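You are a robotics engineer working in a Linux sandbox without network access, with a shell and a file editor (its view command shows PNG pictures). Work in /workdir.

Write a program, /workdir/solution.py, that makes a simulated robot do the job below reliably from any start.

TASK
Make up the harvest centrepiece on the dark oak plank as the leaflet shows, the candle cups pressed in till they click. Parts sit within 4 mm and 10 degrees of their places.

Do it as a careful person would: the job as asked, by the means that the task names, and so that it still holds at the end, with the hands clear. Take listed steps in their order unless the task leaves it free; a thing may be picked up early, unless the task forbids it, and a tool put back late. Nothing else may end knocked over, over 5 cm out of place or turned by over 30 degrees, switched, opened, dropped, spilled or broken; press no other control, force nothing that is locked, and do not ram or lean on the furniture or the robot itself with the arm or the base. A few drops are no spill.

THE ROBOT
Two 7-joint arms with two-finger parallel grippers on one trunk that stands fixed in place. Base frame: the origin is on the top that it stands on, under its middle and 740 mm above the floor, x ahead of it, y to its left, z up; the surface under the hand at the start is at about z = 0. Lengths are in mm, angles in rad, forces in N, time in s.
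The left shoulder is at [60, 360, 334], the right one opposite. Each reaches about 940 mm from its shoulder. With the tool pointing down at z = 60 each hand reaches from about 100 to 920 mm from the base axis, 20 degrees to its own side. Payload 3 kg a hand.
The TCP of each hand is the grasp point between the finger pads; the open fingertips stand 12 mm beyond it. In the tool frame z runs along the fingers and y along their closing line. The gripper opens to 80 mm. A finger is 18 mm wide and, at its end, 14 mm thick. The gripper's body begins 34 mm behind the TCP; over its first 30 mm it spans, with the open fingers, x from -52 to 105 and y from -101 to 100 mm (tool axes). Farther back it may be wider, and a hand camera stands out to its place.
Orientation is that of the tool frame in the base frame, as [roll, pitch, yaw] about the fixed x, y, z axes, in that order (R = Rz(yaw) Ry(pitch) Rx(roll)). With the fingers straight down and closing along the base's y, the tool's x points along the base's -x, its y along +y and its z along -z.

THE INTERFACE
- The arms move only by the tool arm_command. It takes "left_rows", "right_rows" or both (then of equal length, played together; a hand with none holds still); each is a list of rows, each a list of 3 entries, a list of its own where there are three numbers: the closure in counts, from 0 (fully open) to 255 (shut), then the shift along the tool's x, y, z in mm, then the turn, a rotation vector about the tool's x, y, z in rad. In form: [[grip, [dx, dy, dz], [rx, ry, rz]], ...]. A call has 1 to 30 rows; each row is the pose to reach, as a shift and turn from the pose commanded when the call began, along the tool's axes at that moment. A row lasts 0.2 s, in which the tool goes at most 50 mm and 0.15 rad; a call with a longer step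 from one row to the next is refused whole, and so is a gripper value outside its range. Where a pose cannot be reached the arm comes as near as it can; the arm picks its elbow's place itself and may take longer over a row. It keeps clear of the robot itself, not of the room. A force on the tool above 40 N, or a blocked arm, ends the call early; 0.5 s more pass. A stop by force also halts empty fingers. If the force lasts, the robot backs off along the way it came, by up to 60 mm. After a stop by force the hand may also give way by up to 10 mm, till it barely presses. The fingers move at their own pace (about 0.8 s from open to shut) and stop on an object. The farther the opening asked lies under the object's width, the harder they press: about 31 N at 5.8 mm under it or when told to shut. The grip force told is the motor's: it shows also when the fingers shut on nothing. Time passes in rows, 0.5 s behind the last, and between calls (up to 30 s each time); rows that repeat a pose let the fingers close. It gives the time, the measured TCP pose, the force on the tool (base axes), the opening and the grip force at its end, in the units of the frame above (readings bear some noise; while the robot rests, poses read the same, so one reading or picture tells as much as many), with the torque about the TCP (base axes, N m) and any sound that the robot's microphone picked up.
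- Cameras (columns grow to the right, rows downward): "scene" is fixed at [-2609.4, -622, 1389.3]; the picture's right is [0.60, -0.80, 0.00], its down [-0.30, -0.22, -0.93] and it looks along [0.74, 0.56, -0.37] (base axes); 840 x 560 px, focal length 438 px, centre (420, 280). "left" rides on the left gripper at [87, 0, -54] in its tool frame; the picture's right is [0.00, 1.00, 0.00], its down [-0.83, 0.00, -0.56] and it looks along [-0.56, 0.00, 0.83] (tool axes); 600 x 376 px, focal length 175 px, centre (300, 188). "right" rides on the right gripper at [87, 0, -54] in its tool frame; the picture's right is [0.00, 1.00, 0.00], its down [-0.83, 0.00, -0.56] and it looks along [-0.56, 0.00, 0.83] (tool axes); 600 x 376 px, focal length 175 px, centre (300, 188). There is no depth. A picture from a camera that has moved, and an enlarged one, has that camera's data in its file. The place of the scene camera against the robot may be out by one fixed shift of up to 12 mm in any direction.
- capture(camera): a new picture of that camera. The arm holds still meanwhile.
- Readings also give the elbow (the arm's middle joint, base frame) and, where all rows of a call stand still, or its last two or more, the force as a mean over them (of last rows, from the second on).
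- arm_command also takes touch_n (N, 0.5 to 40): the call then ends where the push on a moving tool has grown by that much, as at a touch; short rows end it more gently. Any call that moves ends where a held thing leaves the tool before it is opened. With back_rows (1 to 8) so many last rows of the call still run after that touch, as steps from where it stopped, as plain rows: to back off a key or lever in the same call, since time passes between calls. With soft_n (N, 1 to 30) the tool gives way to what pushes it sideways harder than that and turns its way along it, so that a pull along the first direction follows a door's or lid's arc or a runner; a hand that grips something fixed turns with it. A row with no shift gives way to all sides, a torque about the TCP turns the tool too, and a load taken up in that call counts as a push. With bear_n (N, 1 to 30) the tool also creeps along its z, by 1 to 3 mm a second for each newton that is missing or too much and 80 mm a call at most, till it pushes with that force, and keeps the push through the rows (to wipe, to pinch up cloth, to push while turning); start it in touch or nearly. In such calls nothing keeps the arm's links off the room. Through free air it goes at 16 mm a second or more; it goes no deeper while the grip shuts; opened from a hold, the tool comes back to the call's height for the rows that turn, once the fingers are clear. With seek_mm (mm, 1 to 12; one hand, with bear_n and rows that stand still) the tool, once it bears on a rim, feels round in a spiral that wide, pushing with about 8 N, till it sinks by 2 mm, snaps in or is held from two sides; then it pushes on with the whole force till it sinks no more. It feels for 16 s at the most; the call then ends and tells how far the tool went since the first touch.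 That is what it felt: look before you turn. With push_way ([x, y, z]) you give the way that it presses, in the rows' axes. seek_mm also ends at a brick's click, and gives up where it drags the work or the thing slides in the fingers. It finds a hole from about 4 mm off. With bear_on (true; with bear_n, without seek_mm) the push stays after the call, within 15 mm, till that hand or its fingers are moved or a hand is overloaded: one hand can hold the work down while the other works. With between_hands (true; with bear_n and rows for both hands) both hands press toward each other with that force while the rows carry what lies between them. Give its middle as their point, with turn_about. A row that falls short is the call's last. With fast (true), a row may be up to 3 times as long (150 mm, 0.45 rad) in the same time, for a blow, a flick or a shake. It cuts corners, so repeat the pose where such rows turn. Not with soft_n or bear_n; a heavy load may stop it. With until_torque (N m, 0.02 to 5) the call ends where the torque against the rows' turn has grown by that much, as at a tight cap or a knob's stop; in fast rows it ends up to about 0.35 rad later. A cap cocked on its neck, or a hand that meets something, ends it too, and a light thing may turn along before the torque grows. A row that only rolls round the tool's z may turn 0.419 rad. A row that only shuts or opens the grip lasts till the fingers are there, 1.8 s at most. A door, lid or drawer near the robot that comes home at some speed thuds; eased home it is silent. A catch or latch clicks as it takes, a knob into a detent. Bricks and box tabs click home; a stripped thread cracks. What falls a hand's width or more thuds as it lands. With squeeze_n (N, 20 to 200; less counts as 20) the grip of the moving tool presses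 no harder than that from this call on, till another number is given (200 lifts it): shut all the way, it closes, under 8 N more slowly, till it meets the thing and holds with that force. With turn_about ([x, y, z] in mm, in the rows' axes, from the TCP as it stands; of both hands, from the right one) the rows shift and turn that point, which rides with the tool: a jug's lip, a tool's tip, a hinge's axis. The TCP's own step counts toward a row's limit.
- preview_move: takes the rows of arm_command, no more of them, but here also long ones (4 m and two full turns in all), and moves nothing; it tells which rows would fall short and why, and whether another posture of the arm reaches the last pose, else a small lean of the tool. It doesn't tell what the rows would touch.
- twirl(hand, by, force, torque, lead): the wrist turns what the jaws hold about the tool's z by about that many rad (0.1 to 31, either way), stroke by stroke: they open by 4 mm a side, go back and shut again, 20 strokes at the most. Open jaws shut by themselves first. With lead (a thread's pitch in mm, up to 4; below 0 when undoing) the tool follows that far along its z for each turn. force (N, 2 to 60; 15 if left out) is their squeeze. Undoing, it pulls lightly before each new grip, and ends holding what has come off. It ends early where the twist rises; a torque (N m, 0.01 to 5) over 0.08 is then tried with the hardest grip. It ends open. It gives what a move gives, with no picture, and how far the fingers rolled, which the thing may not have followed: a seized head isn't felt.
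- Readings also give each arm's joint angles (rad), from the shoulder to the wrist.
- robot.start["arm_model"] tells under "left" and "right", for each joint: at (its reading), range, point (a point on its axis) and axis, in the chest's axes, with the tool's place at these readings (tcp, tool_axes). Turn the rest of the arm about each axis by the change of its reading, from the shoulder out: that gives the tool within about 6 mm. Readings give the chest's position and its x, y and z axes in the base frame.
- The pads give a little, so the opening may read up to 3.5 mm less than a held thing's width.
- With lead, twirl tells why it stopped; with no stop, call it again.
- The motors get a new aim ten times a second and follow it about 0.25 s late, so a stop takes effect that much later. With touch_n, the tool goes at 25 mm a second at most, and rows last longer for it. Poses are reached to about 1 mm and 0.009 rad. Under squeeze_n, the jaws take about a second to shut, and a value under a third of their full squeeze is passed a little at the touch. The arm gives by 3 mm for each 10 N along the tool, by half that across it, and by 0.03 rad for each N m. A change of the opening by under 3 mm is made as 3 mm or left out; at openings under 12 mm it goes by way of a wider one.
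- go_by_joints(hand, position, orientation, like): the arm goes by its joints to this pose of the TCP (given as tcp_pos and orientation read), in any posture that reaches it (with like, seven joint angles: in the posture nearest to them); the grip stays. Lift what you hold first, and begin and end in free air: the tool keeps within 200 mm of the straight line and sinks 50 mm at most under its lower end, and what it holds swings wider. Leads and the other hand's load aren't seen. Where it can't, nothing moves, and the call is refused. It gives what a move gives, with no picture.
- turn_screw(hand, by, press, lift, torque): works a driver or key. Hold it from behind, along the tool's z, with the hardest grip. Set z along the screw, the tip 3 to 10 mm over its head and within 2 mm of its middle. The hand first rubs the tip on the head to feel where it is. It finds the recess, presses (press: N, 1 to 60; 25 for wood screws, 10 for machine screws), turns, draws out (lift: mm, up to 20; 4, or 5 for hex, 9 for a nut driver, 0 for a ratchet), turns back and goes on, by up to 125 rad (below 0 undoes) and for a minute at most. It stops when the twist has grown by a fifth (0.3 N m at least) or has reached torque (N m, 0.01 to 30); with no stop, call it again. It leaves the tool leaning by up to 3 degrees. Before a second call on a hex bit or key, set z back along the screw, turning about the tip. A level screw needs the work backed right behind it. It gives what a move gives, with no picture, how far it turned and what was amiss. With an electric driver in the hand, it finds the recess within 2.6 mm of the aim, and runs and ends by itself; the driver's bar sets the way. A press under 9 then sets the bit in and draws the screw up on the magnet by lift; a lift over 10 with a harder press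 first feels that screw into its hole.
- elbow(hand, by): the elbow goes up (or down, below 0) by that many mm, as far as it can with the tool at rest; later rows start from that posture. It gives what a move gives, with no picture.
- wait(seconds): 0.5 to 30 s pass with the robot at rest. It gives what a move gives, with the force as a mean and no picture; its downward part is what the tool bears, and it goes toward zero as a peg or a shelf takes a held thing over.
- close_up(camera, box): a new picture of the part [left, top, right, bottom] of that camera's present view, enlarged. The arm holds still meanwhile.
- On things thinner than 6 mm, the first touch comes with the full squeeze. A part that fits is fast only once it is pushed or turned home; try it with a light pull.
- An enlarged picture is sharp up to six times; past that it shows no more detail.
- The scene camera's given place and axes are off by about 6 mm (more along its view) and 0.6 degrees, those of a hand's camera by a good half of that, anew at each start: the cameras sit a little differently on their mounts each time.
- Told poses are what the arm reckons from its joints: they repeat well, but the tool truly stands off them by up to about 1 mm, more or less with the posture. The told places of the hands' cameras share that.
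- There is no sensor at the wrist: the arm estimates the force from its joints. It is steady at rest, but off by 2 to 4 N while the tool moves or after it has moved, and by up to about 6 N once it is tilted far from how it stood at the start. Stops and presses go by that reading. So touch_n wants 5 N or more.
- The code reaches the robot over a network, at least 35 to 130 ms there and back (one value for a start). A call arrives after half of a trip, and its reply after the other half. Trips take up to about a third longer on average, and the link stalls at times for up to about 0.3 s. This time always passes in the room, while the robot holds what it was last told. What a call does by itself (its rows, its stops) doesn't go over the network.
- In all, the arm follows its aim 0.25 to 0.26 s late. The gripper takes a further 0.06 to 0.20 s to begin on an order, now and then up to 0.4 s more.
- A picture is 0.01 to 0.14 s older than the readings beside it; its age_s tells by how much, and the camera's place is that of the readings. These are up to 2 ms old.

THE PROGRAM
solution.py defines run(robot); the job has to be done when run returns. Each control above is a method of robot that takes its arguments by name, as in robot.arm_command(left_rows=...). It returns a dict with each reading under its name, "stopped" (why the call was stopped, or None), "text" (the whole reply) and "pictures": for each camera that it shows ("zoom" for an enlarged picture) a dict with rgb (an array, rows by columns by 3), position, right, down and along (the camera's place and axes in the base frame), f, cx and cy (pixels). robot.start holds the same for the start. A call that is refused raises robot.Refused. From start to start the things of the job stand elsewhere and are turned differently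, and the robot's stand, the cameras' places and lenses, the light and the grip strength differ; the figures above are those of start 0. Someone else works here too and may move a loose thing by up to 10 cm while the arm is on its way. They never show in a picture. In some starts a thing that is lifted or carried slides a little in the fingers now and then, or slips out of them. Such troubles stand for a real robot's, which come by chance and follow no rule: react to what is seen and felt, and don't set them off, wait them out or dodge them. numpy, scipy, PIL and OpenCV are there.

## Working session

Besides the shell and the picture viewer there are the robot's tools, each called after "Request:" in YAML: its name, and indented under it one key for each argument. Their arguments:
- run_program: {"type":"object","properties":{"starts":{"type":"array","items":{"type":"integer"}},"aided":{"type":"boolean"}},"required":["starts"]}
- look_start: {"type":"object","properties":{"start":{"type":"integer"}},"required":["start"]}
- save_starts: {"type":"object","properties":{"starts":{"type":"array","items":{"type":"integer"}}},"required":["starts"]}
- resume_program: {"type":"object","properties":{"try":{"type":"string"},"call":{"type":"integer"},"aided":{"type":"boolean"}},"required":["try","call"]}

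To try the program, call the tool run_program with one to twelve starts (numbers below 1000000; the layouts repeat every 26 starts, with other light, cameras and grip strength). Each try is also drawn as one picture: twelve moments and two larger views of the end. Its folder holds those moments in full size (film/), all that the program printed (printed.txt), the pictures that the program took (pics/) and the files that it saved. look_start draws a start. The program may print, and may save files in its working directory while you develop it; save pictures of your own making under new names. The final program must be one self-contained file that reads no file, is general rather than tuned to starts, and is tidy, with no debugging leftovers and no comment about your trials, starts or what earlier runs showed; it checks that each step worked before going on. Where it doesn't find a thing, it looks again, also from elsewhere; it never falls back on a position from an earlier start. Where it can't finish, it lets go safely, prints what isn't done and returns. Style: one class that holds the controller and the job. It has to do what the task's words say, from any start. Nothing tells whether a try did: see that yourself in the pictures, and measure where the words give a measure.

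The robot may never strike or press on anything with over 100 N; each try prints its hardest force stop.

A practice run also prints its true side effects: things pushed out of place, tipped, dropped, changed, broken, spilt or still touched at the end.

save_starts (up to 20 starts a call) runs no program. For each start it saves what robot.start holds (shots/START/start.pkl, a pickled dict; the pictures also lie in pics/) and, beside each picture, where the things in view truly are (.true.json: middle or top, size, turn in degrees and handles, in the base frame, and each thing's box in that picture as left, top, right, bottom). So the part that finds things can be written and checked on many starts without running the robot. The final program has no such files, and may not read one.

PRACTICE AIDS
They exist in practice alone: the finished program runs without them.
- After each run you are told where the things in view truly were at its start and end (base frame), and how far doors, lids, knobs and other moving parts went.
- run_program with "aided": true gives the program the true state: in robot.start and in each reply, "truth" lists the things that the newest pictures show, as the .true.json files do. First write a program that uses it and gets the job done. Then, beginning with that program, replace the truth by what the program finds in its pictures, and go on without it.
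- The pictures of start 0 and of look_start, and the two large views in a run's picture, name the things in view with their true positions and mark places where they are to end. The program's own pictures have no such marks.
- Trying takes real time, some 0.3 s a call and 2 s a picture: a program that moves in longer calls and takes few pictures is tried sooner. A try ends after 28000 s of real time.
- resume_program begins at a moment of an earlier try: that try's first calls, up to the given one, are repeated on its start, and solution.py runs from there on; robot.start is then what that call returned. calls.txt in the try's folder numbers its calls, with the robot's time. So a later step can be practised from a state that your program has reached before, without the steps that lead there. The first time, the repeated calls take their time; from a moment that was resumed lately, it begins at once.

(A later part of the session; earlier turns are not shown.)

View /workdir/v/heads.png

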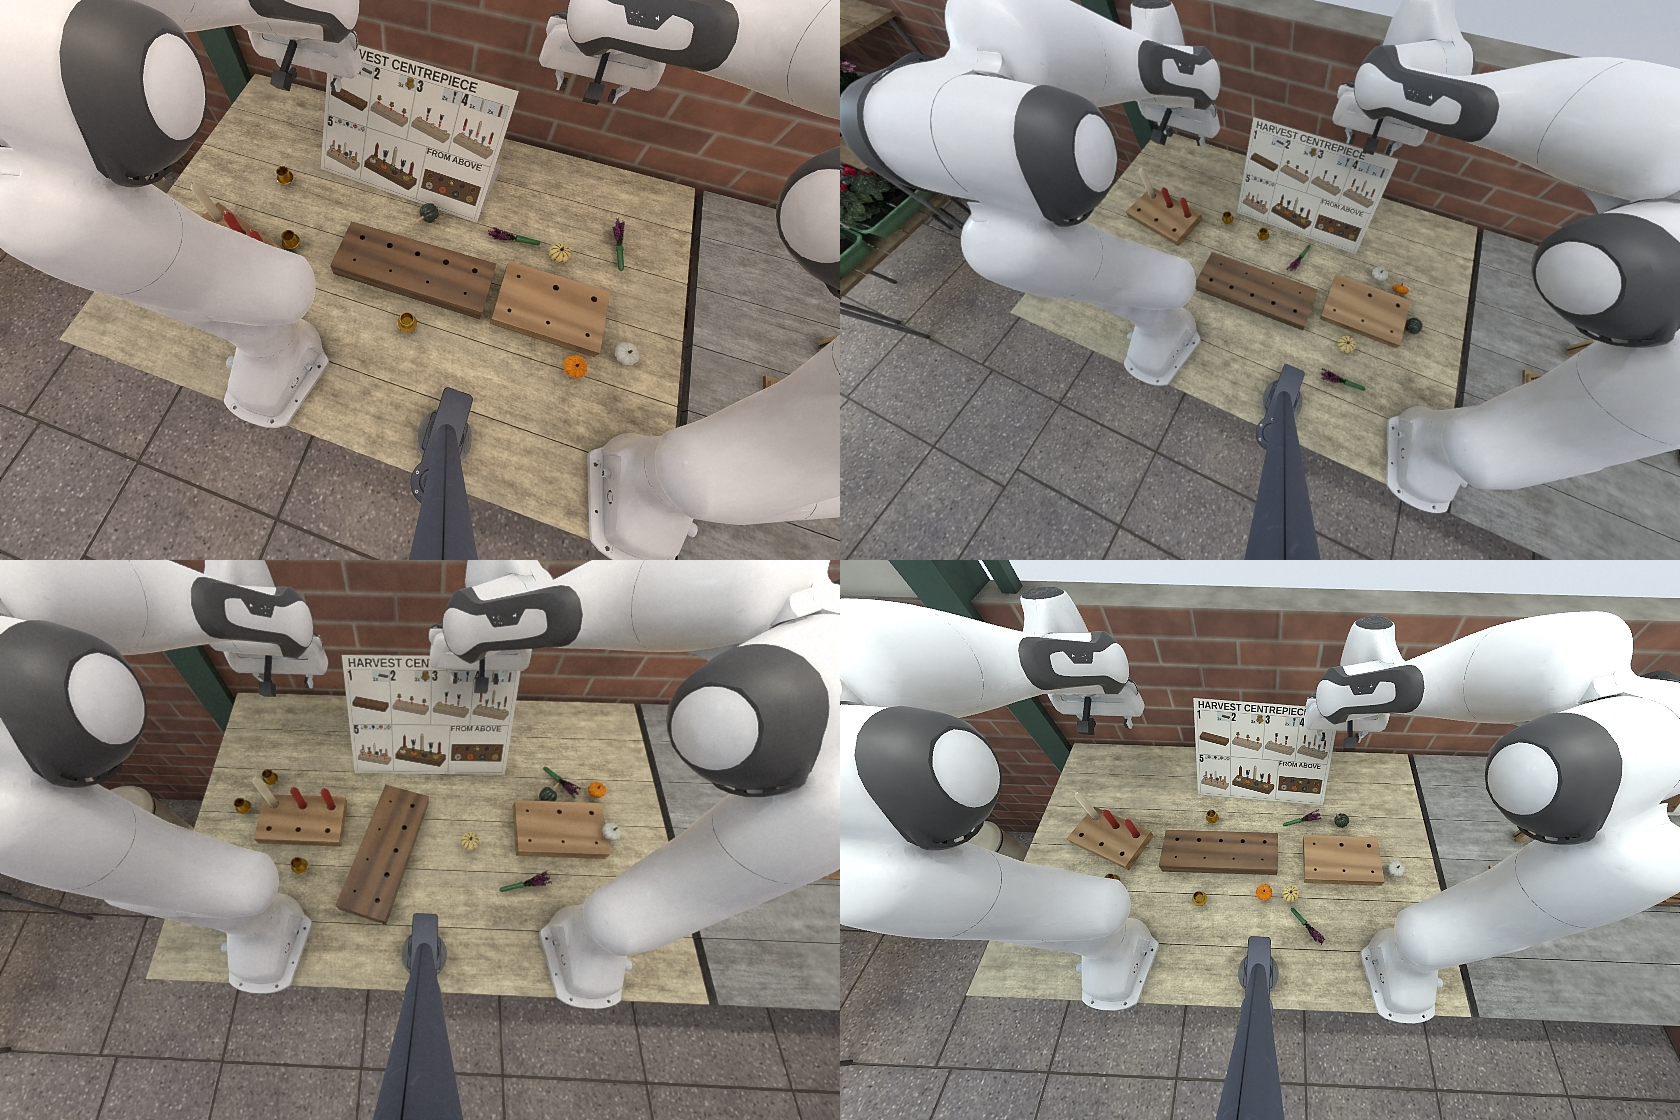

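```bash
cd /workdir; cat > solution.py <<'EOF'
import numpy as np, pickle, time
from scipy.spatial.transform import Rotation as Rot
def proj(p,X):
    d=np.array(X,float)-np.array(p['position'])
    z=d@np.array(p['along'])
    return np.array([p['cx']+p['f']*(d@np.array(p['right']))/z,p['cy']+p['f']*(d@np.array(p['down']))/z])
def run(robot):
    s=robot.start
    print(s['truth'])
    print([m for m in dir(robot) if not m.startswith('_')])
    p=s['pictures']['scene']
    r=robot.close_up(camera='scene',box=[350,130,505,250])
    print(r['text'], {k:(v if k!='rgb' else v.shape) for k,v in r['pictures']['zoom'].items()}, r.keys())
    r=robot.arm_command(right_rows=[[0,[20*i,20*i,-3*i],[0,0,0]] for i in range(1,9)])
    print(r['text'], r['pictures'].keys(), r.keys())
    r=robot.close_up(camera='scene',box=[350,130,505,250])
    r=robot.capture(camera='right')
    print(r['text'], r.keys())
    r=robot.close_up(camera='right',box=[0,0,600,376])
    print(r['text'], {k:(v if k!='rgb' else v.shape) for k,v in r['pictures']['zoom'].items()}, r.keys())
    r=robot.close_up(camera='right',box=[250,100,350,200])
    print(r['text'], {k:(v if k!='rgb' else v.shape) for k,v in r['pictures']['zoom'].items()}, r.keys())
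    r=robot.close_up(camera='right',box=[150,50,450,238])
    print(r['text'], {k:(v if k!='rgb' else v.shape) for k,v in r['pictures']['zoom'].items()}, r.keys())
    r=robot.preview_move(right_rows=[[0,[0,0,100],[0,0,0]],[0,[0,900,100],[0,0,0]]])
    print(r)
    r=robot.wait(seconds=0.5)
    print(r)
EOF
```

```text
(no output)
```

Request:
run_program:
  starts: [24]
  aided: true

```text
start 24: the program ran to its end; ended at 5 s after 9 calls; force stops 0; side effects: none; picture: runs/004_start24/film.png
truly, at the start (base frame, mm): oak plank middle [332.0, 126.0, 23.0], turned -90.0 degrees; short candle middle [404.0, 455.0, 63.0], turned -113.0 degrees; tall candle middle [433.0, 525.0, 83.0], turned -113.0 degrees; short candle middle [376.0, 386.0, 63.0], turned -113.0 degrees; white gourd middle [293.0, -386.0, 30.0], turned 141.0 degrees; orange gourd middle [208.0, -8.0, 28.0], turned 17.0 degrees; green gourd middle [460.0, -242.0, 28.0], turned -22.0 degrees; striped gourd middle [206.0, -80.0, 31.0], turned 24.0 degrees; heather posy middle [463.0, -120.0, 14.0], turned 16.0 degrees; heather posy middle [129.0, -125.0, 14.0], turned 138.0 degrees; candle cup middle [229.0, 426.0, 21.0], turned -22.0 degrees; candle cup middle [188.0, 171.0, 21.0], turned -127.0 degrees; candle cup middle [456.0, 165.0, 21.0], turned -163.0 degrees; centrepiece leaflet middle [638.0, 10.0, 133.0], turned -94.0 degrees; candle block middle [372.0, 469.0, 17.0], turned -113.0 degrees; gourd block middle [325.0, -235.0, 17.0], turned -90.0 degrees
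truly, at the end (base frame, mm): oak plank middle [332.0, 126.0, 23.0], turned -90.0 degrees; short candle middle [404.0, 455.0, 63.0], turned -113.0 degrees; tall candle middle [433.0, 525.0, 83.0], turned -113.0 degrees; short candle middle [376.0, 386.0, 63.0], turned -113.0 degrees; white gourd middle [293.0, -386.0, 30.0], turned 141.0 degrees; orange gourd middle [208.0, -8.0, 28.0], turned 17.0 degrees; green gourd middle [460.0, -242.0, 28.0], turned -22.0 degrees; striped gourd middle [206.0, -80.0, 31.0], turned 24.0 degrees; heather posy middle [463.0, -120.0, 14.0], turned 16.0 degrees; heather posy middle [129.0, -125.0, 14.0], turned 138.0 degrees; candle cup middle [229.0, 426.0, 21.0], turned -22.0 degrees; candle cup middle [188.0, 171.0, 21.0], turned -127.0 degrees; candle cup middle [456.0, 165.0, 21.0], turned -163.0 degrees; centrepiece leaflet middle [638.0, 10.0, 133.0], turned -94.0 degrees; candle block middle [372.0, 469.0, 17.0], turned -113.0 degrees; gourd block middle [325.0, -235.0, 17.0], turned -90.0 degrees
gles': [0.433, -0.182, 0.318, 2.368, 0.07, 0.948, 0.707], 'right_elbow': [67.0, -328.0, 659.1], 'chest position': [-0.1, -0.0, 334.0], 'chest axes': [[1.0, 0.0, 0.0], [0.0, 1.0, 0.0], [0.0, 0.0, 1.0]], 'head pan, tilt': [0.037, 1.07], 'truth': [{'name': 'oak plank', 'centre': [332.0, 126.0, 23.0], 'size': [340.0, 120.0, 45.0], 'yaw': -90.0, 'tilt': 0, 'foot_top_z': [0.0, 45.0]}, {'name': 'short candle', 'centre': [404.0, 455.0, 63.0], 'size': [21.0, 21.0, 110.0], 'yaw': -113.0, 'tilt': 0, 'foot_top_z': [8.0, 118.0]}, {'name': 'tall candle', 'centre': [433.0, 525.0, 83.0], 'size': [21.0, 21.0, 150.0], 'yaw': -113.0, 'tilt': 0, 'foot_top_z': [8.0, 158.0]}, {'name': 'short candle', 'centre': [376.0, 386.0, 63.0], 'size': [21.0, 21.0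, 110.0], 'yaw': -113.0, 'tilt': 0, 'foot_top_z': [8.0, 118.0]}, {'name': 'white gourd', 'centre': [293.0, -386.0, 30.0], 'size': [47.0, 46.0, 60.0], 'yaw': 141.0, 'tilt': 0, 'foot_top_z': [0.0, 60.0]}, {'name': 'orange gourd', 'centre': [208.0, -8.0, 28.0], 'size': [47.0, 47.0, 57.0], 'yaw': 17.0, 'tilt': 0, 'foot_top_z': [0.0, 57.0]}, {'name': 'green gourd', 'centre': [460.0, -242.0, 28.0], 'size': [45.0, 47.0, 69.0], 'yaw': -22.0, 'tilt': 143, 'foot_top_z': [-17.0, 72.0]}, {'name': 'striped gourd', 'centre': [206.0, -80.0, 31.0], 'size': [46.0, 46.0, 62.0], 'yaw': 24.0, 'tilt': 0, 'foot_top_z': [0.0, 62.0]}, {'name': 'heather posy', 'centre': [463.0, -120.0, 14.0], 'size': [36.0, 36.0, 124.0], 'yaw': 16.0, 'tilt': 82, 'foot_top_z': [-12.0, 40.0]}, {'name': 'heather posy', 'centre': [129.0, -125.0, 14.0], 'size': [36.0, 36.0, 124.0], 'yaw': 138.0, 'tilt': 82, 'foot_top_z': [-20.0, 47.0]}, {'name': 'candle cup', 'centre': [229.0, 426.0, 21.0], 'size': [42.0, 42.0, 42.0], 'yaw': -22.0, 'tilt': 0, 'foot_top_z': [0.0, 42.0]}, {'name': 'candle cup', 'centre': [188.0, 171.0, 21.0], 'size': [42.0, 42.0, 42.0], 'yaw': -127.0, 'tilt': 0, 'foot_top_z': [0.0, 42.0]}, {'name': 'candle cup', 'centre': [456.0, 165.0, 21.0], 'size': [42.0, 42.0, 42.0], 'yaw': -163.0, 'tilt': 0, 'foot_top_z': [0.0, 42.0]}, {'name': 'centrepiece leaflet', 'centre': [638.0, 10.0, 133.0], 'size': [420.0, 193.0, 265.0], 'yaw': -94.0, 'tilt': 0, 'foot_top_z': [0.0, 265.0]}, {'name': 'candle block', 'centre': [372.0, 469.0, 17.0], 'size': [216.0, 130.0, 34.0], 'yaw': -113.0, 'tilt': 0, 'foot_top_z': [0.0, 34.0]}, {'name': 'gourd block', 'centre': [325.0, -235.0, 17.0], 'size': [224.0, 144.0, 34.0], 'yaw': -90.0, 'tilt': 0, 'foot_top_z': [0.0, 34.0]}], 'pictures': {}}
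```

```bash
cd /workdir; ls runs/004_start24 runs/004_start24/*/; cat runs/004_start24/calls.txt | cut -c1-300; cut -c1-900 runs/004_start24/printed.txt | grep -v -E "^(left_|right_)" | tail -n +2
```

```text
runs/004_start24:
calls.txt
film
film.png
pics
printed.txt
solution.py

runs/004_start24/film/:
00_0s.png
01_0s.png
02_0s.png
03_0s.png
04_0s.png
05_0s.png
06_5s.png
07_5s.png
08_5s.png
09_5s.png
10_5s.png
11_5s.png

runs/004_start24/pics/:
000_left.json
000_left.png
000_right.json
000_right.png
000_scene.json
000_scene.png
001_zoom.json
001_zoom.png
003_zoom.json
003_zoom.png
004_right.json
004_right.png
005_zoom.json
005_zoom.png
006_zoom.json
006_zoom.png
007_zoom.json
007_zoom.png
1 0.1 s close_up
2 2.5 s arm_command
3 2.6 s close_up
4 2.8 s capture
5 2.9 s close_up
6 3.0 s close_up
7 3.2 s close_up
8 3.3 s preview_move
9 4.4 s wait
['Refused', 'start']
4.67 times; it has an f, cx and cy of its own {'position': array([-86.3,   2.7, 879.5]), 'right': array([ 0.0363, -0.9993,  0.    ]), 'down': array([-0.8764, -0.0318, -0.4805]), 'along': array([ 0.4802,  0.0175, -0.877 ]), 'f': 1490.2, 'cx': 385.0, 'cy': 700.0, 'age_s': 0.03, 'rgb': (560, 840, 3)} dict_keys(['stopped', 'text', '4.67 times; it has an f, cx and cy of its own', 'truth', 'pictures'])
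time: 2.5
right joints allow a turn about the tool's z of: [1.396, -4.363]
chest position: [-0.1, -0.0, 334.0]
chest axes: [[1.0, 0.0, 0.0], [0.0, 1.0, 0.0], [0.0, 0.0, 1.0]]
head pan, tilt: [0.037, 1.07] dict_keys([]) dict_keys(['stopped', 'text', 'time', 'left_tcp_pos', 'left_orientation', 'left_ft_force', 'left_ft_torque', 'left_opening', 'left_grip_force', 'left_joint angles', 'left_elbow', 'right_tcp_pos', 'right_orientation', 'right_ft_force', 'right_ft_torque', 'right_opening', 'right_grip_force', 'right_joint angles', 'right_elbow', "right joints allow a turn about the tool's z of", 'chest position', 'chest axes', 'head pan, tilt', 'truth', 'pictures'])
taken dict_keys(['stopped', 'text', 'taken', 'truth', 'pictures'])
1.00 times; it has an f, cx and cy of its own {'position': array([317.8, -32.6, 348.4]), 'right': array([-5.0e-04,  1.0e+00, -1.1e-03]), 'down': array([0.8275, 0.001 , 0.5614]), 'along': array([ 5.614e-01, -6.000e-04, -8.275e-01]), 'f': 174.7, 'cx': 300.0, 'cy': 188.0, 'age_s': 0.035, 'rgb': (376, 600, 3)} dict_keys(['stopped', 'text', '1.00 times; it has an f, cx and cy of its own', 'truth', 'pictures'])
3.76 times; it has an f, cx and cy of its own {'position': array([317.9, -32.6, 348.4]), 'right': array([-4.e-04,  1.e+00, -1.e-03]), 'down': array([0.8275, 0.0009, 0.5614]), 'along': array([ 5.614e-01, -6.000e-04, -8.275e-01]), 'f': 656.8, 'cx': 300.0, 'cy': 330.9, 'age_s': 0.042, 'rgb': (376, 600, 3)} dict_keys(['stopped', 'text', '3.76 times; it has an f, cx and cy of its own', 'truth', 'pictures'])
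2.00 times; it has an f, cx and cy of its own {'position': array([317.9, -32.6, 348.4]), 'right': array([-5.e-04,  1.e+00, -1.e-03]), 'down': array([0.8275, 0.001 , 0.5614]), 'along': array([ 5.614e-01, -6.000e-04, -8.275e-01]), 'f': 349.3, 'cx': 300.0, 'cy': 276.0, 'age_s': 0.049, 'rgb': (376, 600, 3)} dict_keys(['stopped', 'text', '2.00 times; it has an f, cx and cy of its own', 'truth', 'pictures'])
{'stopped': None, 'text': 'right hand would fall short: row 2 (row 2: the arm would meet the other arm; short by 520.0 mm and 0.0 rad; no clear posture reaches the last pose from here)', 'right hand would fall short': 'row 2 (row 2: the arm would meet the other arm; short by 520.0 mm and 0.0 rad; no clear posture reaches the last pose from here)', 'truth': [{'name': 'oak plank', 'centre': [332.0, 126.0, 23.0], 'size': [340.0, 120.0, 45.0], 'yaw': -90.0, 'tilt': 0, 'foot_top_z': [0.0, 45.0]}, {'name': 'short candle', 'centre': [404.0, 455.0, 63.0], 'size': [21.0, 21.0, 110.0], 'yaw': -113.0, 'tilt': 0, 'foot_top_z': [8.0, 118.0]}, {'name': 'tall candle', 'centre': [433.0, 525.0, 83.0], 'size': [21.0, 21.0, 150.0], 'yaw': -113.0, 'tilt': 0, 'foot_top_z': [8.0, 158.0]}, {'name': 'short candle', 'centre': [376.0, 386.0, 63.0], 'size': [21.0, 21.0, 110.0], 'yaw': -113.0, 'tilt': 0, 'foot_top_
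{'stopped': None, 'text': 'time: 4.4\nleft_tcp_pos: [540.4, 397.5, 314.5]\nleft_orientation: [3.142, 0.0, 3.141]\nleft_ft_force: [0.1, 0.0, 0.1]\nleft_mean force: [-0.03, 0.01, 0.02]\nleft_ft_torque: [0.0, 0.02, -0.01]\nleft_opening: 80.0\nleft_grip_force: 0.2\nleft_joint angles: [-0.073, -0.175, -0.005, 2.316, -0.002, 1.0, -0.077]\nleft_elbow: [86.0, 362.2, 659.9]\nright_tcp_pos: [404.1, -33.4, 294.3]\nright_orientation: [-3.142, 0.0, 3.141]\nright_ft_force: [0.2, 0.4, 0.1]\nright_mean force: [0.21, 0.37, 0.08]\nright_ft_torque: [-0.18, 0.0, 0.08]\nright_opening: 80.0\nright_grip_force: 0.1\nright_joint angles: [0.433, -0.182, 0.318, 2.368, 0.07, 0.948, 0.707]\nright_elbow: [67.0, -328.0, 659.1]\nchest position: [-0.1, -0.0, 334.0]\nchest axes: [[1.0, 0.0, 0.0], [0.0, 1.0, 0.0], [0.0, 0.0, 1.0]]\nhead pan, tilt: [0.037, 1.07]', 'time': 4.4, 'left_tcp_pos': [540.4, 397.5, 314.5], 'left_o
```

View /workdir/runs/004_start24/film.png

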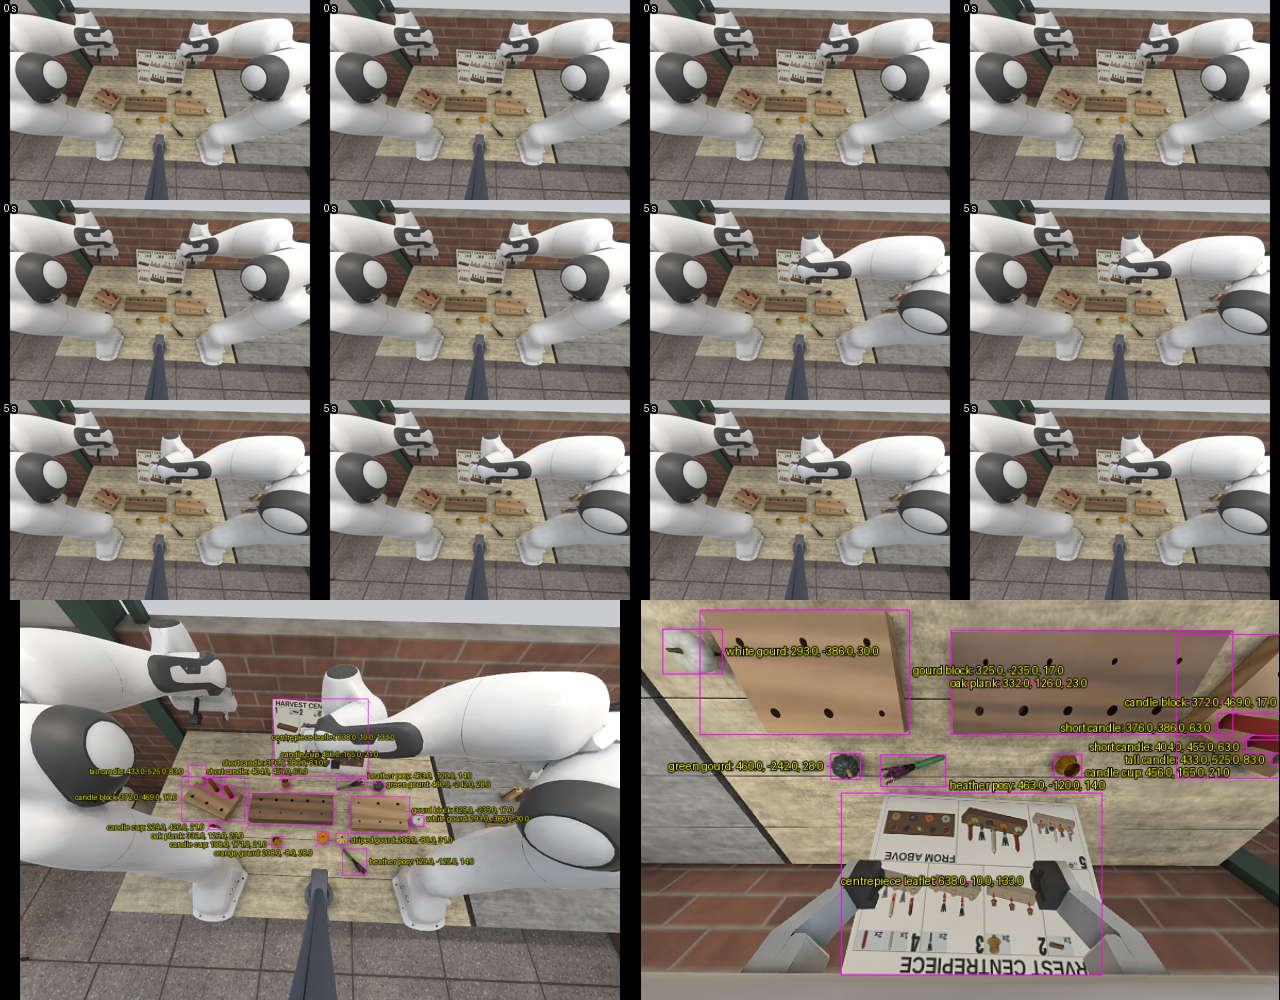

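```bash
cd /workdir; mkdir -p dev; cat > dev/ex.py <<'EOF'
import numpy as np, pickle, time, os
from scipy.spatial.transform import Rotation as Rot
def proj(p,X):
    d=np.array(X,float)-np.array(p['position'])
    z=d@np.array(p['along'])
    return np.stack([p['cx']+p['f']*(d@np.array(p['right']))/z,p['cy']+p['f']*(d@np.array(p['down']))/z],-1)
DOWN=np.diag([-1.,1,-1])
CAMP=np.array([87.,0,-54]); CAMR=np.array([[0,1,0],[-0.8268,0,-0.5625],[-0.5625,0,0.8268]]).T
def tool(yaw,pitch=0):
    return Rot.from_euler('z',yaw,degrees=True).as_matrix()@Rot.from_euler('y',-pitch,degrees=True).as_matrix()@DOWN
class Ex:
    def __init__(s,robot):
        s.r=robot; s.st=robot.start; s.grip={'left':0,'right':0}; s.truth=robot.start.get('truth')
    def pose(s,h):
        return np.array(s.st[h+'_tcp_pos']),Rot.from_euler('xyz',s.st[h+'_orientation']).as_matrix()
    def move(s,h,p,R=None,step=40,hold=0,**kw):
        p0,R0=s.pose(h)
        if R is None: R=R0
        d=R0.T@(np.array(p,float)-p0); w=Rot.from_matrix(R0.T@R).as_rotvec()
        n=int(max(1,np.ceil(np.linalg.norm(d)/step),np.ceil(np.linalg.norm(w)/0.14)))
        rows=[[s.grip[h],list(d*i/n),list(w*i/n)] for i in range(1,n+1)]
        rows+=rows[-1:]*hold
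        s.st=s.r.arm_command(**{h+'_rows':rows},**kw)
        e=np.linalg.norm(s.pose(h)[0]-p)
        if s.st['stopped'] or e>2: print('move',h,p,s.st['stopped'],e,s.st['text'][:200])
        return s.st
    def setgrip(s,h,g,**kw):
        s.grip[h]=g
        s.st=s.r.arm_command(**{h+'_rows':[[g,[0,0,0],[0,0,0]]]*2},**kw)
        return s.st
    def cam(s,h):
        p,R=s.pose(h); C=R@CAMR
        return dict(position=p+R@CAMP,right=C[:,0],down=C[:,1],along=C[:,2],f=174.7,cx=300,cy=188)
    def zoom(s,h,X,rad):
        c=s.cam(h); u=proj(c,X); r=max(31.4,rad*c['f']/((np.array(X)-c['position'])@c['along']))
        b=[u[0]-r*1.596,u[1]-r,u[0]+r*1.596,u[1]+r]
        b=[float(np.clip(v,0,m)) for v,m in zip(b,[600,376,600,376])]
        r=s.r.close_up(camera=h,box=b); s.truth=r.get('truth')
        return r['pictures']['zoom']
    def view(s,h,X,yaw,pitch,dist,off=12):
        R=tool(yaw,pitch); a=np.radians(off); v=R@np.array([-np.sin(a),0,np.cos(a)])
        s.move(h,np.array(X)-v*dist-R@CAMP,R)
EOF
cat dev/ex.py > solution.py; cat >> solution.py <<'EOF'
def run(robot):
    print(os.getcwd())
    e=Ex(robot); T=e.truth
    L=[t for t in T if 'leaflet' in t['name']][0]
    c=np.array(L['centre']); yaw=L['yaw']+90; Rz=Rot.from_euler('z',yaw,degrees=True).as_matrix()
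    def LP(u,v): return np.array([c[0],c[1],0])+Rz@np.array([-96+v*134/297,-u,v*265/297])
    e.move('right',[450,-150,380])
    e.view('right',LP(0,148),yaw,50,300)
    e.zoom('right',LP(0,148),190)
    for v in (195,68):
        for u in (-140,0,140):
            e.zoom('right',LP(u,v),80)
    e.move('right',[400,-150,380],tool(0))
    def g(n,i=0): return np.array([t for t in T if n in t['name']][i]['centre'])
    for X,yaw in ((g('green'),-10),(g('posy'),0),(g('white'),-10)):
        e.view('right',X,yaw,0,230); e.zoom('right',X,45)
    e.move('right',[400,-150,300],tool(0))
    e.move('right',[250,-250,250],tool(90,30))
    for X in (g('striped'),g('orange'),g('cup',1)):
        e.view('right',X,90,0,230); e.zoom('right',X,40)
    e.move('right',[210,-200,150],tool(90,45))
    e.move('right',[205,-180,60],tool(90,45))
    for X in (g('striped'),g('orange'),g('cup',1),g('posy',1)):
        e.zoom('right',X,40)
    robot.capture(camera='scene')
EOF
```

```text
(no output)
```

Request:
run_program:
  starts: [24]
  aided: true

```text
start 24: the program ran to its end; ended at 34 s after 31 calls; force stops 0; side effects: none; picture: runs/005_start24/film.png
truly, at the start (base frame, mm): oak plank middle [332.0, 126.0, 23.0], turned -90.0 degrees; short candle middle [404.0, 455.0, 63.0], turned -113.0 degrees; tall candle middle [433.0, 525.0, 83.0], turned -113.0 degrees; short candle middle [376.0, 386.0, 63.0], turned -113.0 degrees; white gourd middle [293.0, -386.0, 30.0], turned 141.0 degrees; orange gourd middle [208.0, -8.0, 28.0], turned 17.0 degrees; green gourd middle [460.0, -242.0, 28.0], turned -22.0 degrees; striped gourd middle [206.0, -80.0, 31.0], turned 24.0 degrees; heather posy middle [463.0, -120.0, 14.0], turned 16.0 degrees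; heather posy middle [129.0, -125.0, 14.0], turned 138.0 degrees; candle cup middle [229.0, 426.0, 21.0], turned -22.0 degrees; candle cup middle [188.0, 171.0, 21.0], turned -127.0 degrees; candle cup middle [456.0, 165.0, 21.0], turned -163.0 degrees; centrepiece leaflet middle [638.0, 10.0, 133.0], turned -94.0 degrees; candle block middle [372.0, 469.0, 17.0], turned -113.0 degrees; gourd block middle [325.0, -235.0, 17.0], turned -90.0 degrees
truly, at the end (base frame, mm): oak plank middle [332.0, 126.0, 23.0], turned -90.0 degrees; short candle middle [404.0, 455.0, 63.0], turned -113.0 degrees; tall candle middle [433.0, 525.0, 83.0], turned -113.0 degrees; short candle middle [376.0, 386.0, 63.0], turned -113.0 degrees; white gourd middle [293.0, -386.0, 30.0], turned 141.0 degrees; orange gourd middle [208.0, -8.0, 28.0], turned 17.0 degrees; striped gourd middle [206.0, -80.0, 31.0], turned 24.0 degrees; heather posy middle [463.0, -120.0, 14.0], turned 16.0 degrees; heather posy middle [129.0, -125.0, 14.0], turned 138.0 degrees; candle cup middle [229.0, 426.0, 21.0], turned -22.0 degrees; candle cup middle [188.0, 171.0, 21.0], turned -127.0 degrees; candle cup middle [456.0, 165.0, 21.0], turned -163.0 degrees; gourd block middle [325.0, -235.0, 17.0], turned -90.0 degrees; candle block middle [372.0, 469.0, 17.0], turned -113.0 degrees; centrepiece leaflet middle [638.0, 10.0, 133.0], turned -94.0 degrees
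/workdir/runs/005_start24
move right [ 498.58507415 -248.80358963  198.97394817] None 2.4257587086836647 time: 8.4
left_tcp_pos: [540.5, 397.4, 314.5]
left_orientation: [3.142, 0.0, 3.141]
left_ft_force: [0.4, 0.1, -0.9]
left_ft_torque: [-0.07, 0.0, 0.02]
left_opening: 80.0
left_grip_force: 0.1
left_join
move right [250, -250, 250] None 53.345852697280996 time: 20.8
left_tcp_pos: [540.4, 397.3, 314.4]
left_orientation: [3.142, 0.0, 3.141]
left_ft_force: [0.5, 0.3, -1.7]
left_ft_torque: [0.04, 0.11, 0.06]
left_opening: 80.0
left_grip_force: 0.1
left_joi
move right [206.         -40.81968889 201.97394817] None 6.569097656842998 time: 22.6
left_tcp_pos: [540.4, 397.4, 314.4]
left_orientation: [3.142, 0.0, 3.141]
left_ft_force: [0.6, 0.3, -1.5]
left_ft_torque: [0.06, 0.12, 0.06]
left_opening: 80.0
left_grip_force: 0.1
left_joi
move right [210, -200, 150] None 77.58904561856653 time: 32.1
left_tcp_pos: [540.5, 397.6, 314.4]
left_orientation: [3.142, 0.0, 3.141]
left_ft_force: [0.9, 0.5, -0.6]
left_ft_torque: [-0.07, 0.14, -0.09]
left_opening: 80.0
left_grip_force: 0.0
left_j
move right [205, -180, 60] None 114.06511298376905 time: 33.0
left_tcp_pos: [540.5, 397.6, 314.3]
left_orientation: [3.142, 0.0, 3.141]
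left_ft_force: [0.6, 1.0, -0.6]
left_ft_torque: [-0.11, 0.1, -0.1]
left_opening: 80.0
left_grip_force: 0.1
left_joi
```

```bash
cd /workdir; cat > dev/mont.py <<'EOF'
import sys
from PIL import Image, ImageDraw
def mont(files,out,cols=3,rot=True,scale=1):
    ims=[Image.open(f).convert('RGB') for f in files]
    w,h=int(600*scale),int(376*scale)
    W=Image.new('RGB',(w*cols,h*((len(ims)+cols-1)//cols)))
    for i,(im,f) in enumerate(zip(ims,files)):
        if rot and im.size[0]==600: im=im.rotate(180)
        im=im.resize((w,h),Image.LANCZOS); ImageDraw.Draw(im).text((3,3),f.split('/')[-1][:-4],fill=(255,0,255))
        W.paste(im,(w*(i%cols),h*(i//cols)))
    W.save(out)
if __name__=='__main__':
    mont(sys.argv[4:],sys.argv[1],int(sys.argv[2]),True,float(sys.argv[3]))
EOF
ls runs/005_start24/pics/*zoom.png | wc -l; python3 dev/mont.py v/a.png 3 1 $(ls runs/005_start24/pics/*zoom.png | sed -n '2,7p');  python3 dev/mont.py v/b.png 3 0.9 $(ls runs/005_start24/pics/*zoom.png | sed -n '8,16p')
```

```text
17
```

View /workdir/v/a.png

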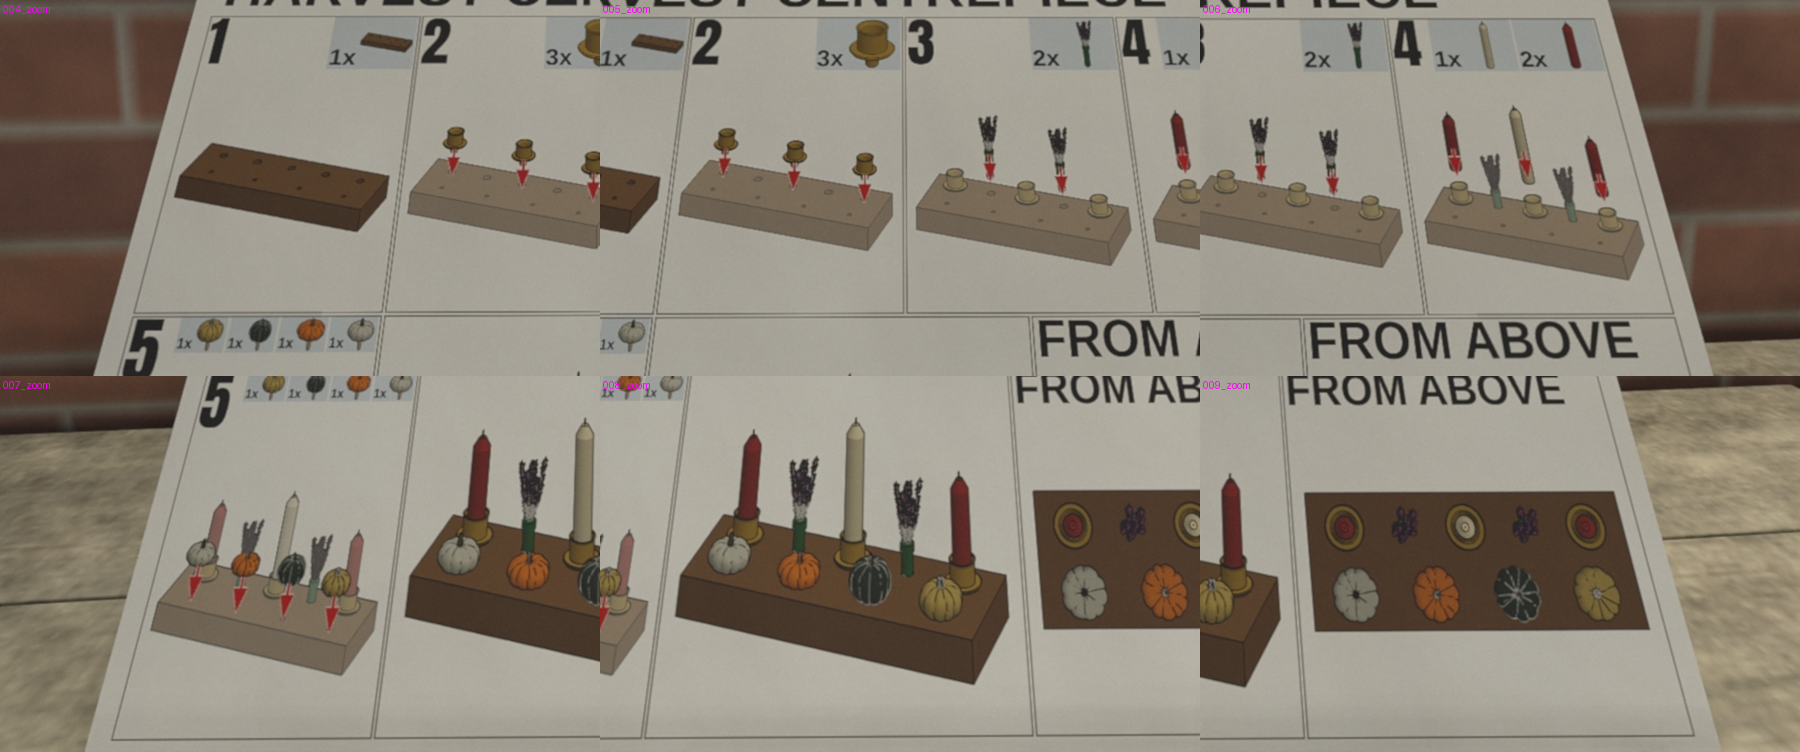

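View /workdir/v/b.png

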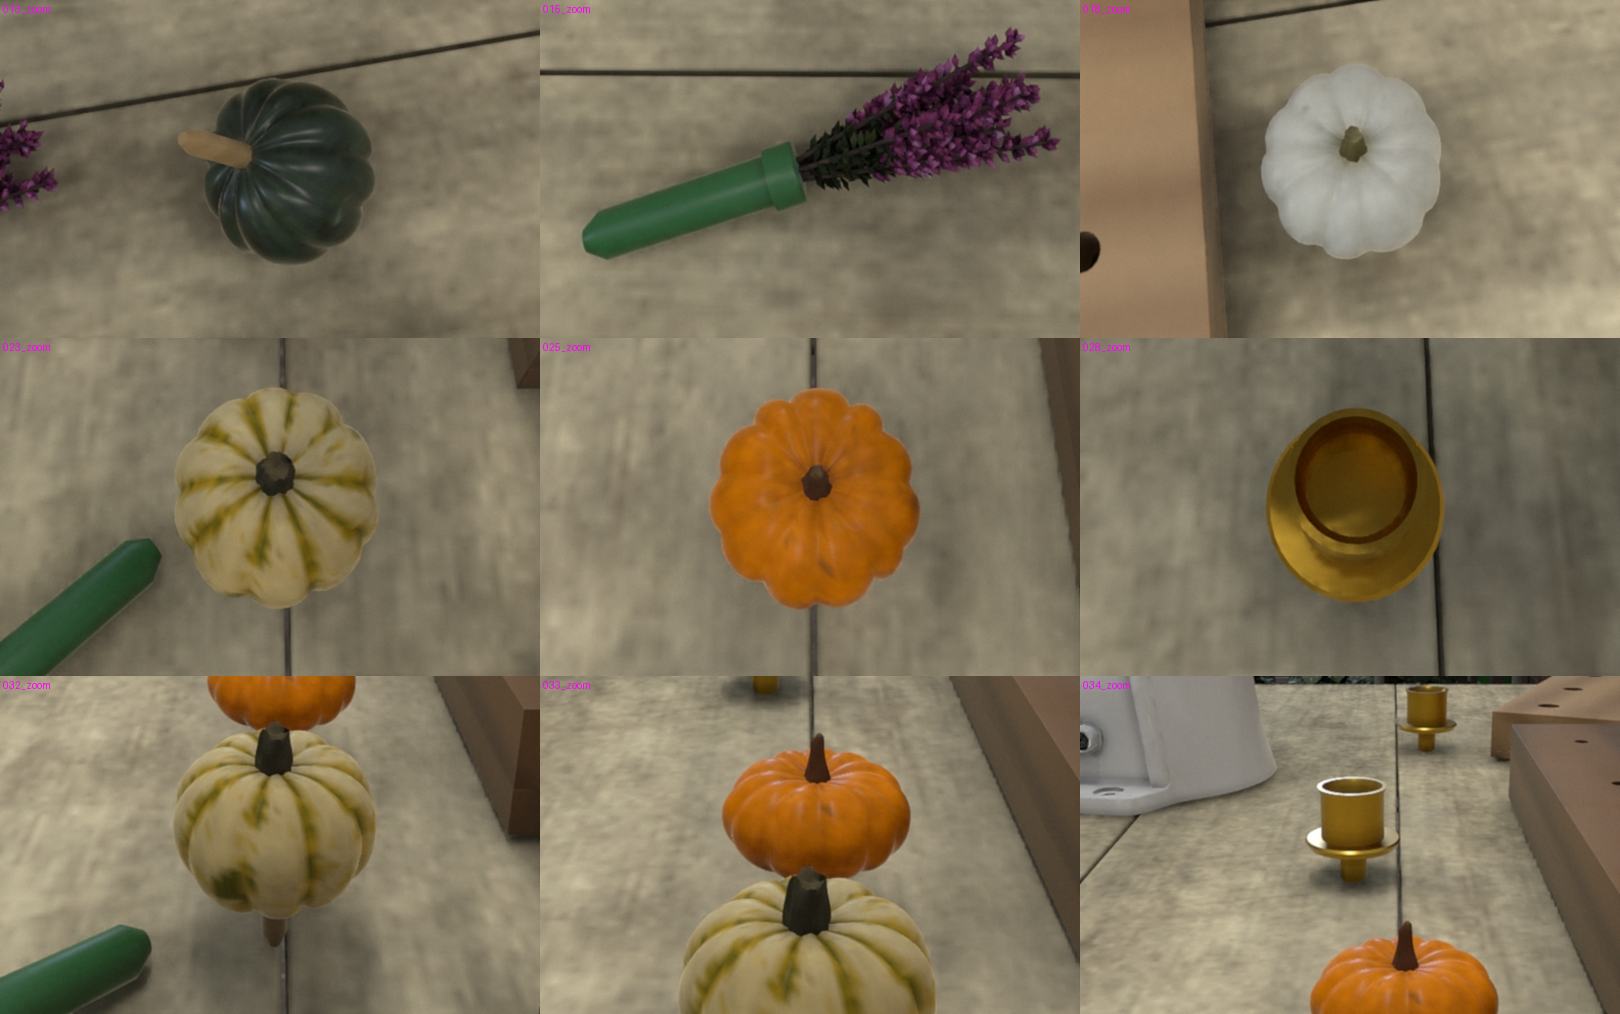

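```bash
cd /workdir; cat > dev/leaf.py <<'EOF'
import pickle,json,numpy as np,cv2,sys
sys.path.insert(0,'dev')
from ex import *
out=[]
for s in range(26):
    d=pickle.load(open(f'shots/{s}/start.pkl','rb'))
    L=[t for c in ['scene','left','right'] for t in json.load(open(f'shots/{s}/pics/000_{c}.true.json'))['things'] if 'leaflet' in t['name']][0]
    c=np.array(L['centre']); Rz=Rot.from_euler('z',L['yaw']+90,degrees=True).as_matrix()
    u,v=np.meshgrid(np.arange(-220,220,1.1),np.arange(150,-10,-1.1))
    P=np.stack([-96+v*134/297,-u,v*265/297],-1)@Rz.T+[c[0],c[1],0]
    best=None
    for cam in ['left','right','scene']:
        p=d['pictures'][cam]; q=proj(p,P).astype(np.float32)
        h,w=p['rgb'].shape[:2]
        ok=((q[...,0]>0)&(q[...,0]<w)&(q[...,1]>0)&(q[...,1]<h))[:,250:].mean()
        sc=ok**4*np.linalg.norm(q[70,250]-q[70,-1])
        if best is None or sc>best[0]: best=(sc,cv2.remap(p['rgb'],q[...,0],q[...,1],cv2.INTER_CUBIC))
    im=best[1].copy(); cv2.putText(im,str(s),(3,20),0,0.7,(255,0,255),2); out.append(im)
out+= [out[0]*0]*2
cv2.imwrite('v/a.png',np.vstack([np.hstack(out[i:i+4]) for i in range(0,28,4)])[...,::-1])
EOF
python3 dev/leaf.py
```

```text
(no output)
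```

View /workdir/v/a.png

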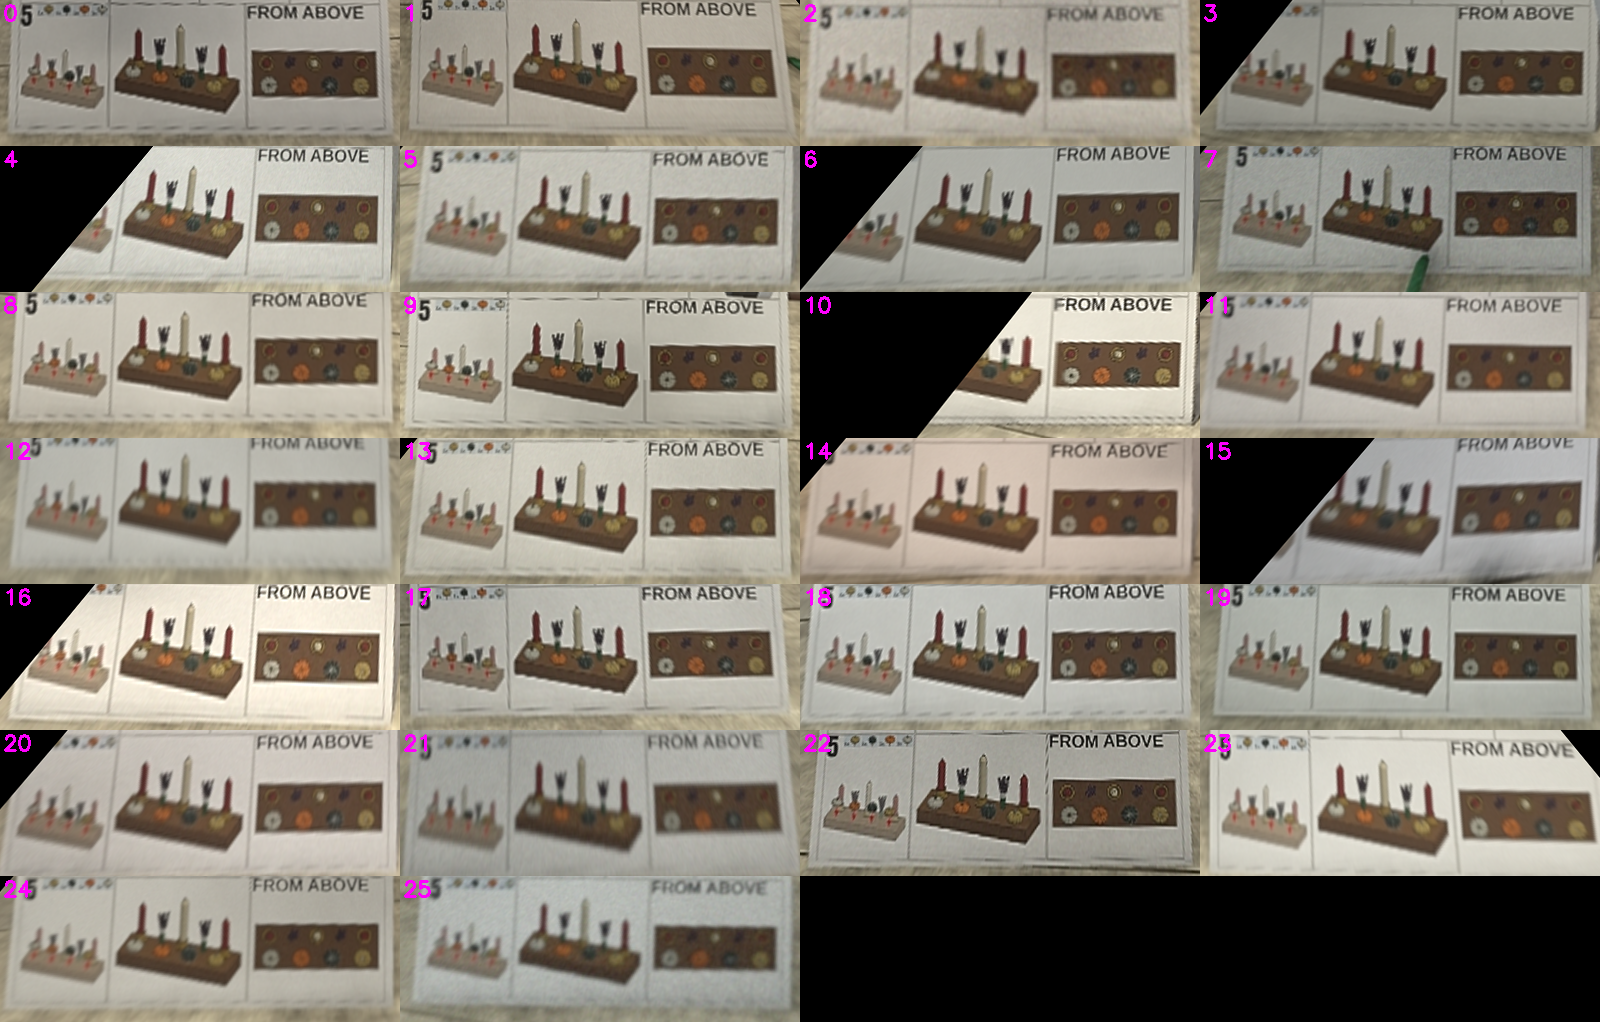

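```bash
cd /workdir; cat > dev/kin.py <<'EOF'
import numpy as np
from scipy.spatial.transform import Rotation as Rot
SHOULDER={'left':np.array([60.,360,334]),'right':np.array([60.,-360,334])}
SIGN={'left':np.array([-1,1,-1,1,-1,1,-1.]),'right':np.ones(7)}
LIM=np.array([[-2.86234, 2.86234], [-1.72788, 1.72788], [-2.86234, 2.86234], [0.10472, 3.03687], [-2.86234, 2.86234], [-0.57596, 3.12414], [-3.64774, 2.07694]])
def rot(axis,a):
    a=np.asarray(a,float); i,j=(axis+1)%3,(axis+2)%3
    R=np.zeros(a.shape+(3,3)); R[...,axis,axis]=1
    R[...,i,i]=R[...,j,j]=np.cos(a); R[...,j,i]=np.sin(a); R[...,i,j]=-np.sin(a)
    return R
def fk(h,q):
    q=np.asarray(q)*SIGN[h]; R=np.eye(3); p=SHOULDER[h]; out=[]
    offs=[None,None,None,(82.5,0,316),(-82.5,0,384),None,(-88,0,207)]
    for i in range(7):
        if offs[i]: p=p+R@np.array(offs[i],float)
        R=R@rot(1 if i%2 else 2,q[...,i]); out.append((p,R))
    return out
def ik(h,p,R,n=48):
    q7=np.linspace(LIM[6,0]+.1,LIM[6,1]-.1,n)*SIGN[h][6]
    R6=R@rot(2,-q7); d=p-R6@np.array([-88,0,207.])-SHOULDER[h]
    a,b=np.hypot(82.5,316),np.hypot(82.5,384)
    with np.errstate(invalid='ignore'):
        q4=np.arctan2(82.5,316)+np.arctan2(82.5,384)+np.arccos(((d*d).sum(-1)-a*a-b*b)/(2*a*b))
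        v=rot(1,-q4)@np.array([82.5,0,316])+[-82.5,0,384]
        d6=np.einsum('nji,nj->ni',R6,d); s=np.arcsin(-d6[:,1]/v[:,0]); out=[]
        for q5 in (s,np.pi-s):
            q6=np.arctan2(np.cos(q5)*v[:,0],v[:,2])-np.arctan2(d6[:,0],d6[:,2])
            R3=R6@rot(1,-q6)@rot(2,-q5)@rot(1,-q4)
            for k in (1,-1):
                out.append(np.stack([np.arctan2(k*R3[:,1,2],k*R3[:,0,2]),k*np.arccos(R3[:,2,2]),np.arctan2(k*R3[:,2,1],-k*R3[:,2,0]),q4,q5,q6,q7],-1))
    q=np.concatenate(out)*SIGN[h]; mid=LIM.mean(1); q=(q-mid+np.pi)%(2*np.pi)-np.pi+mid
    return q[((q>LIM[:,0]+.05)&(q<LIM[:,1]-.05)).all(1)]
EOF
cat dev/ex.py dev/kin.py > dev/base.py; cat >> dev/base.py <<'EOF'
def goj(e,h,p,R,pick=None):
    Q=ik(h,np.array(p,float),R); q0=np.array(e.st[h+'_joint angles'])
    el=fk(h,Q)[3][0]
    q=Q[np.argmin(np.linalg.norm(Q-q0,axis=1)-el[:,2]/200)] if pick is None else pick(Q)
    t=e.st['time']; w=time.time()
    try:
        e.st=e.r.go_by_joints(hand=h,position=[float(v) for v in p],orientation=list(Rot.from_matrix(R).as_euler('xyz')),like=list(q))
    except e.r.Refused as x:
        print('refused',x); return
    qq=np.array(e.st[h+'_joint angles'])
    print('goj',h,q0,q.round(2),(qq-q).round(3),'dt',round(e.st['time']-t,1),round(time.time()-w,1),'err',(e.pose(h)[0]-p).round(1),'fk',(fk(h,qq)[-1][0]-e.pose(h)[0]).round(1),e.st['stopped'])
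EOF
cat dev/base.py > solution.py; cat >> solution.py <<'EOF'
def run(robot):
    e=Ex(robot)
    goj(e,'left',[400,200,420],tool(0))
    goj(e,'right',[400,-200,450],tool(90,75))
    print(e.st['text'])
    e.zoom('right',[380,200,480],110)
    robot.capture(camera='right')
    goj(e,'left',[400,200,420],tool(-90))
    e.zoom('right',[400,200,480],110)
    e.zoom('right',[400,200,440],40)
    goj(e,'left',[400,200,420],tool(90))
    e.zoom('right',[400,200,540],170)
    goj(e,'left',[400,200,460],tool(-90,90))
    e.zoom('right',[400,230,440],110)
    goj(e,'left',[400,200,420],tool(0),pick=lambda Q:Q[np.argmin(np.linalg.norm(Q-[-0.6,-0.5,1,2.3,0,1,0],axis=1))])
    for i in range(3):
        e.move('left',[400,200,380-40*i],step=10); print(e.st['left_joint angles'])
    e.move('left',[400,200,300],hold=20); print(e.st['left_joint angles'])
    e.zoom('right',[380,200,450],200)
    goj(e,'right',[450,-200,350],tool(140,60))
    robot.capture(camera='right')
    e.zoom('right',[0,150,200],280)
    goj(e,'left',[200,600,350],tool(0))
    goj(e,'right',[380,100,300],tool(170,50))
    robot.capture(camera='right')
    e.zoom('right',[0,150,200],280)
EOF
```

```text
(no output)
```

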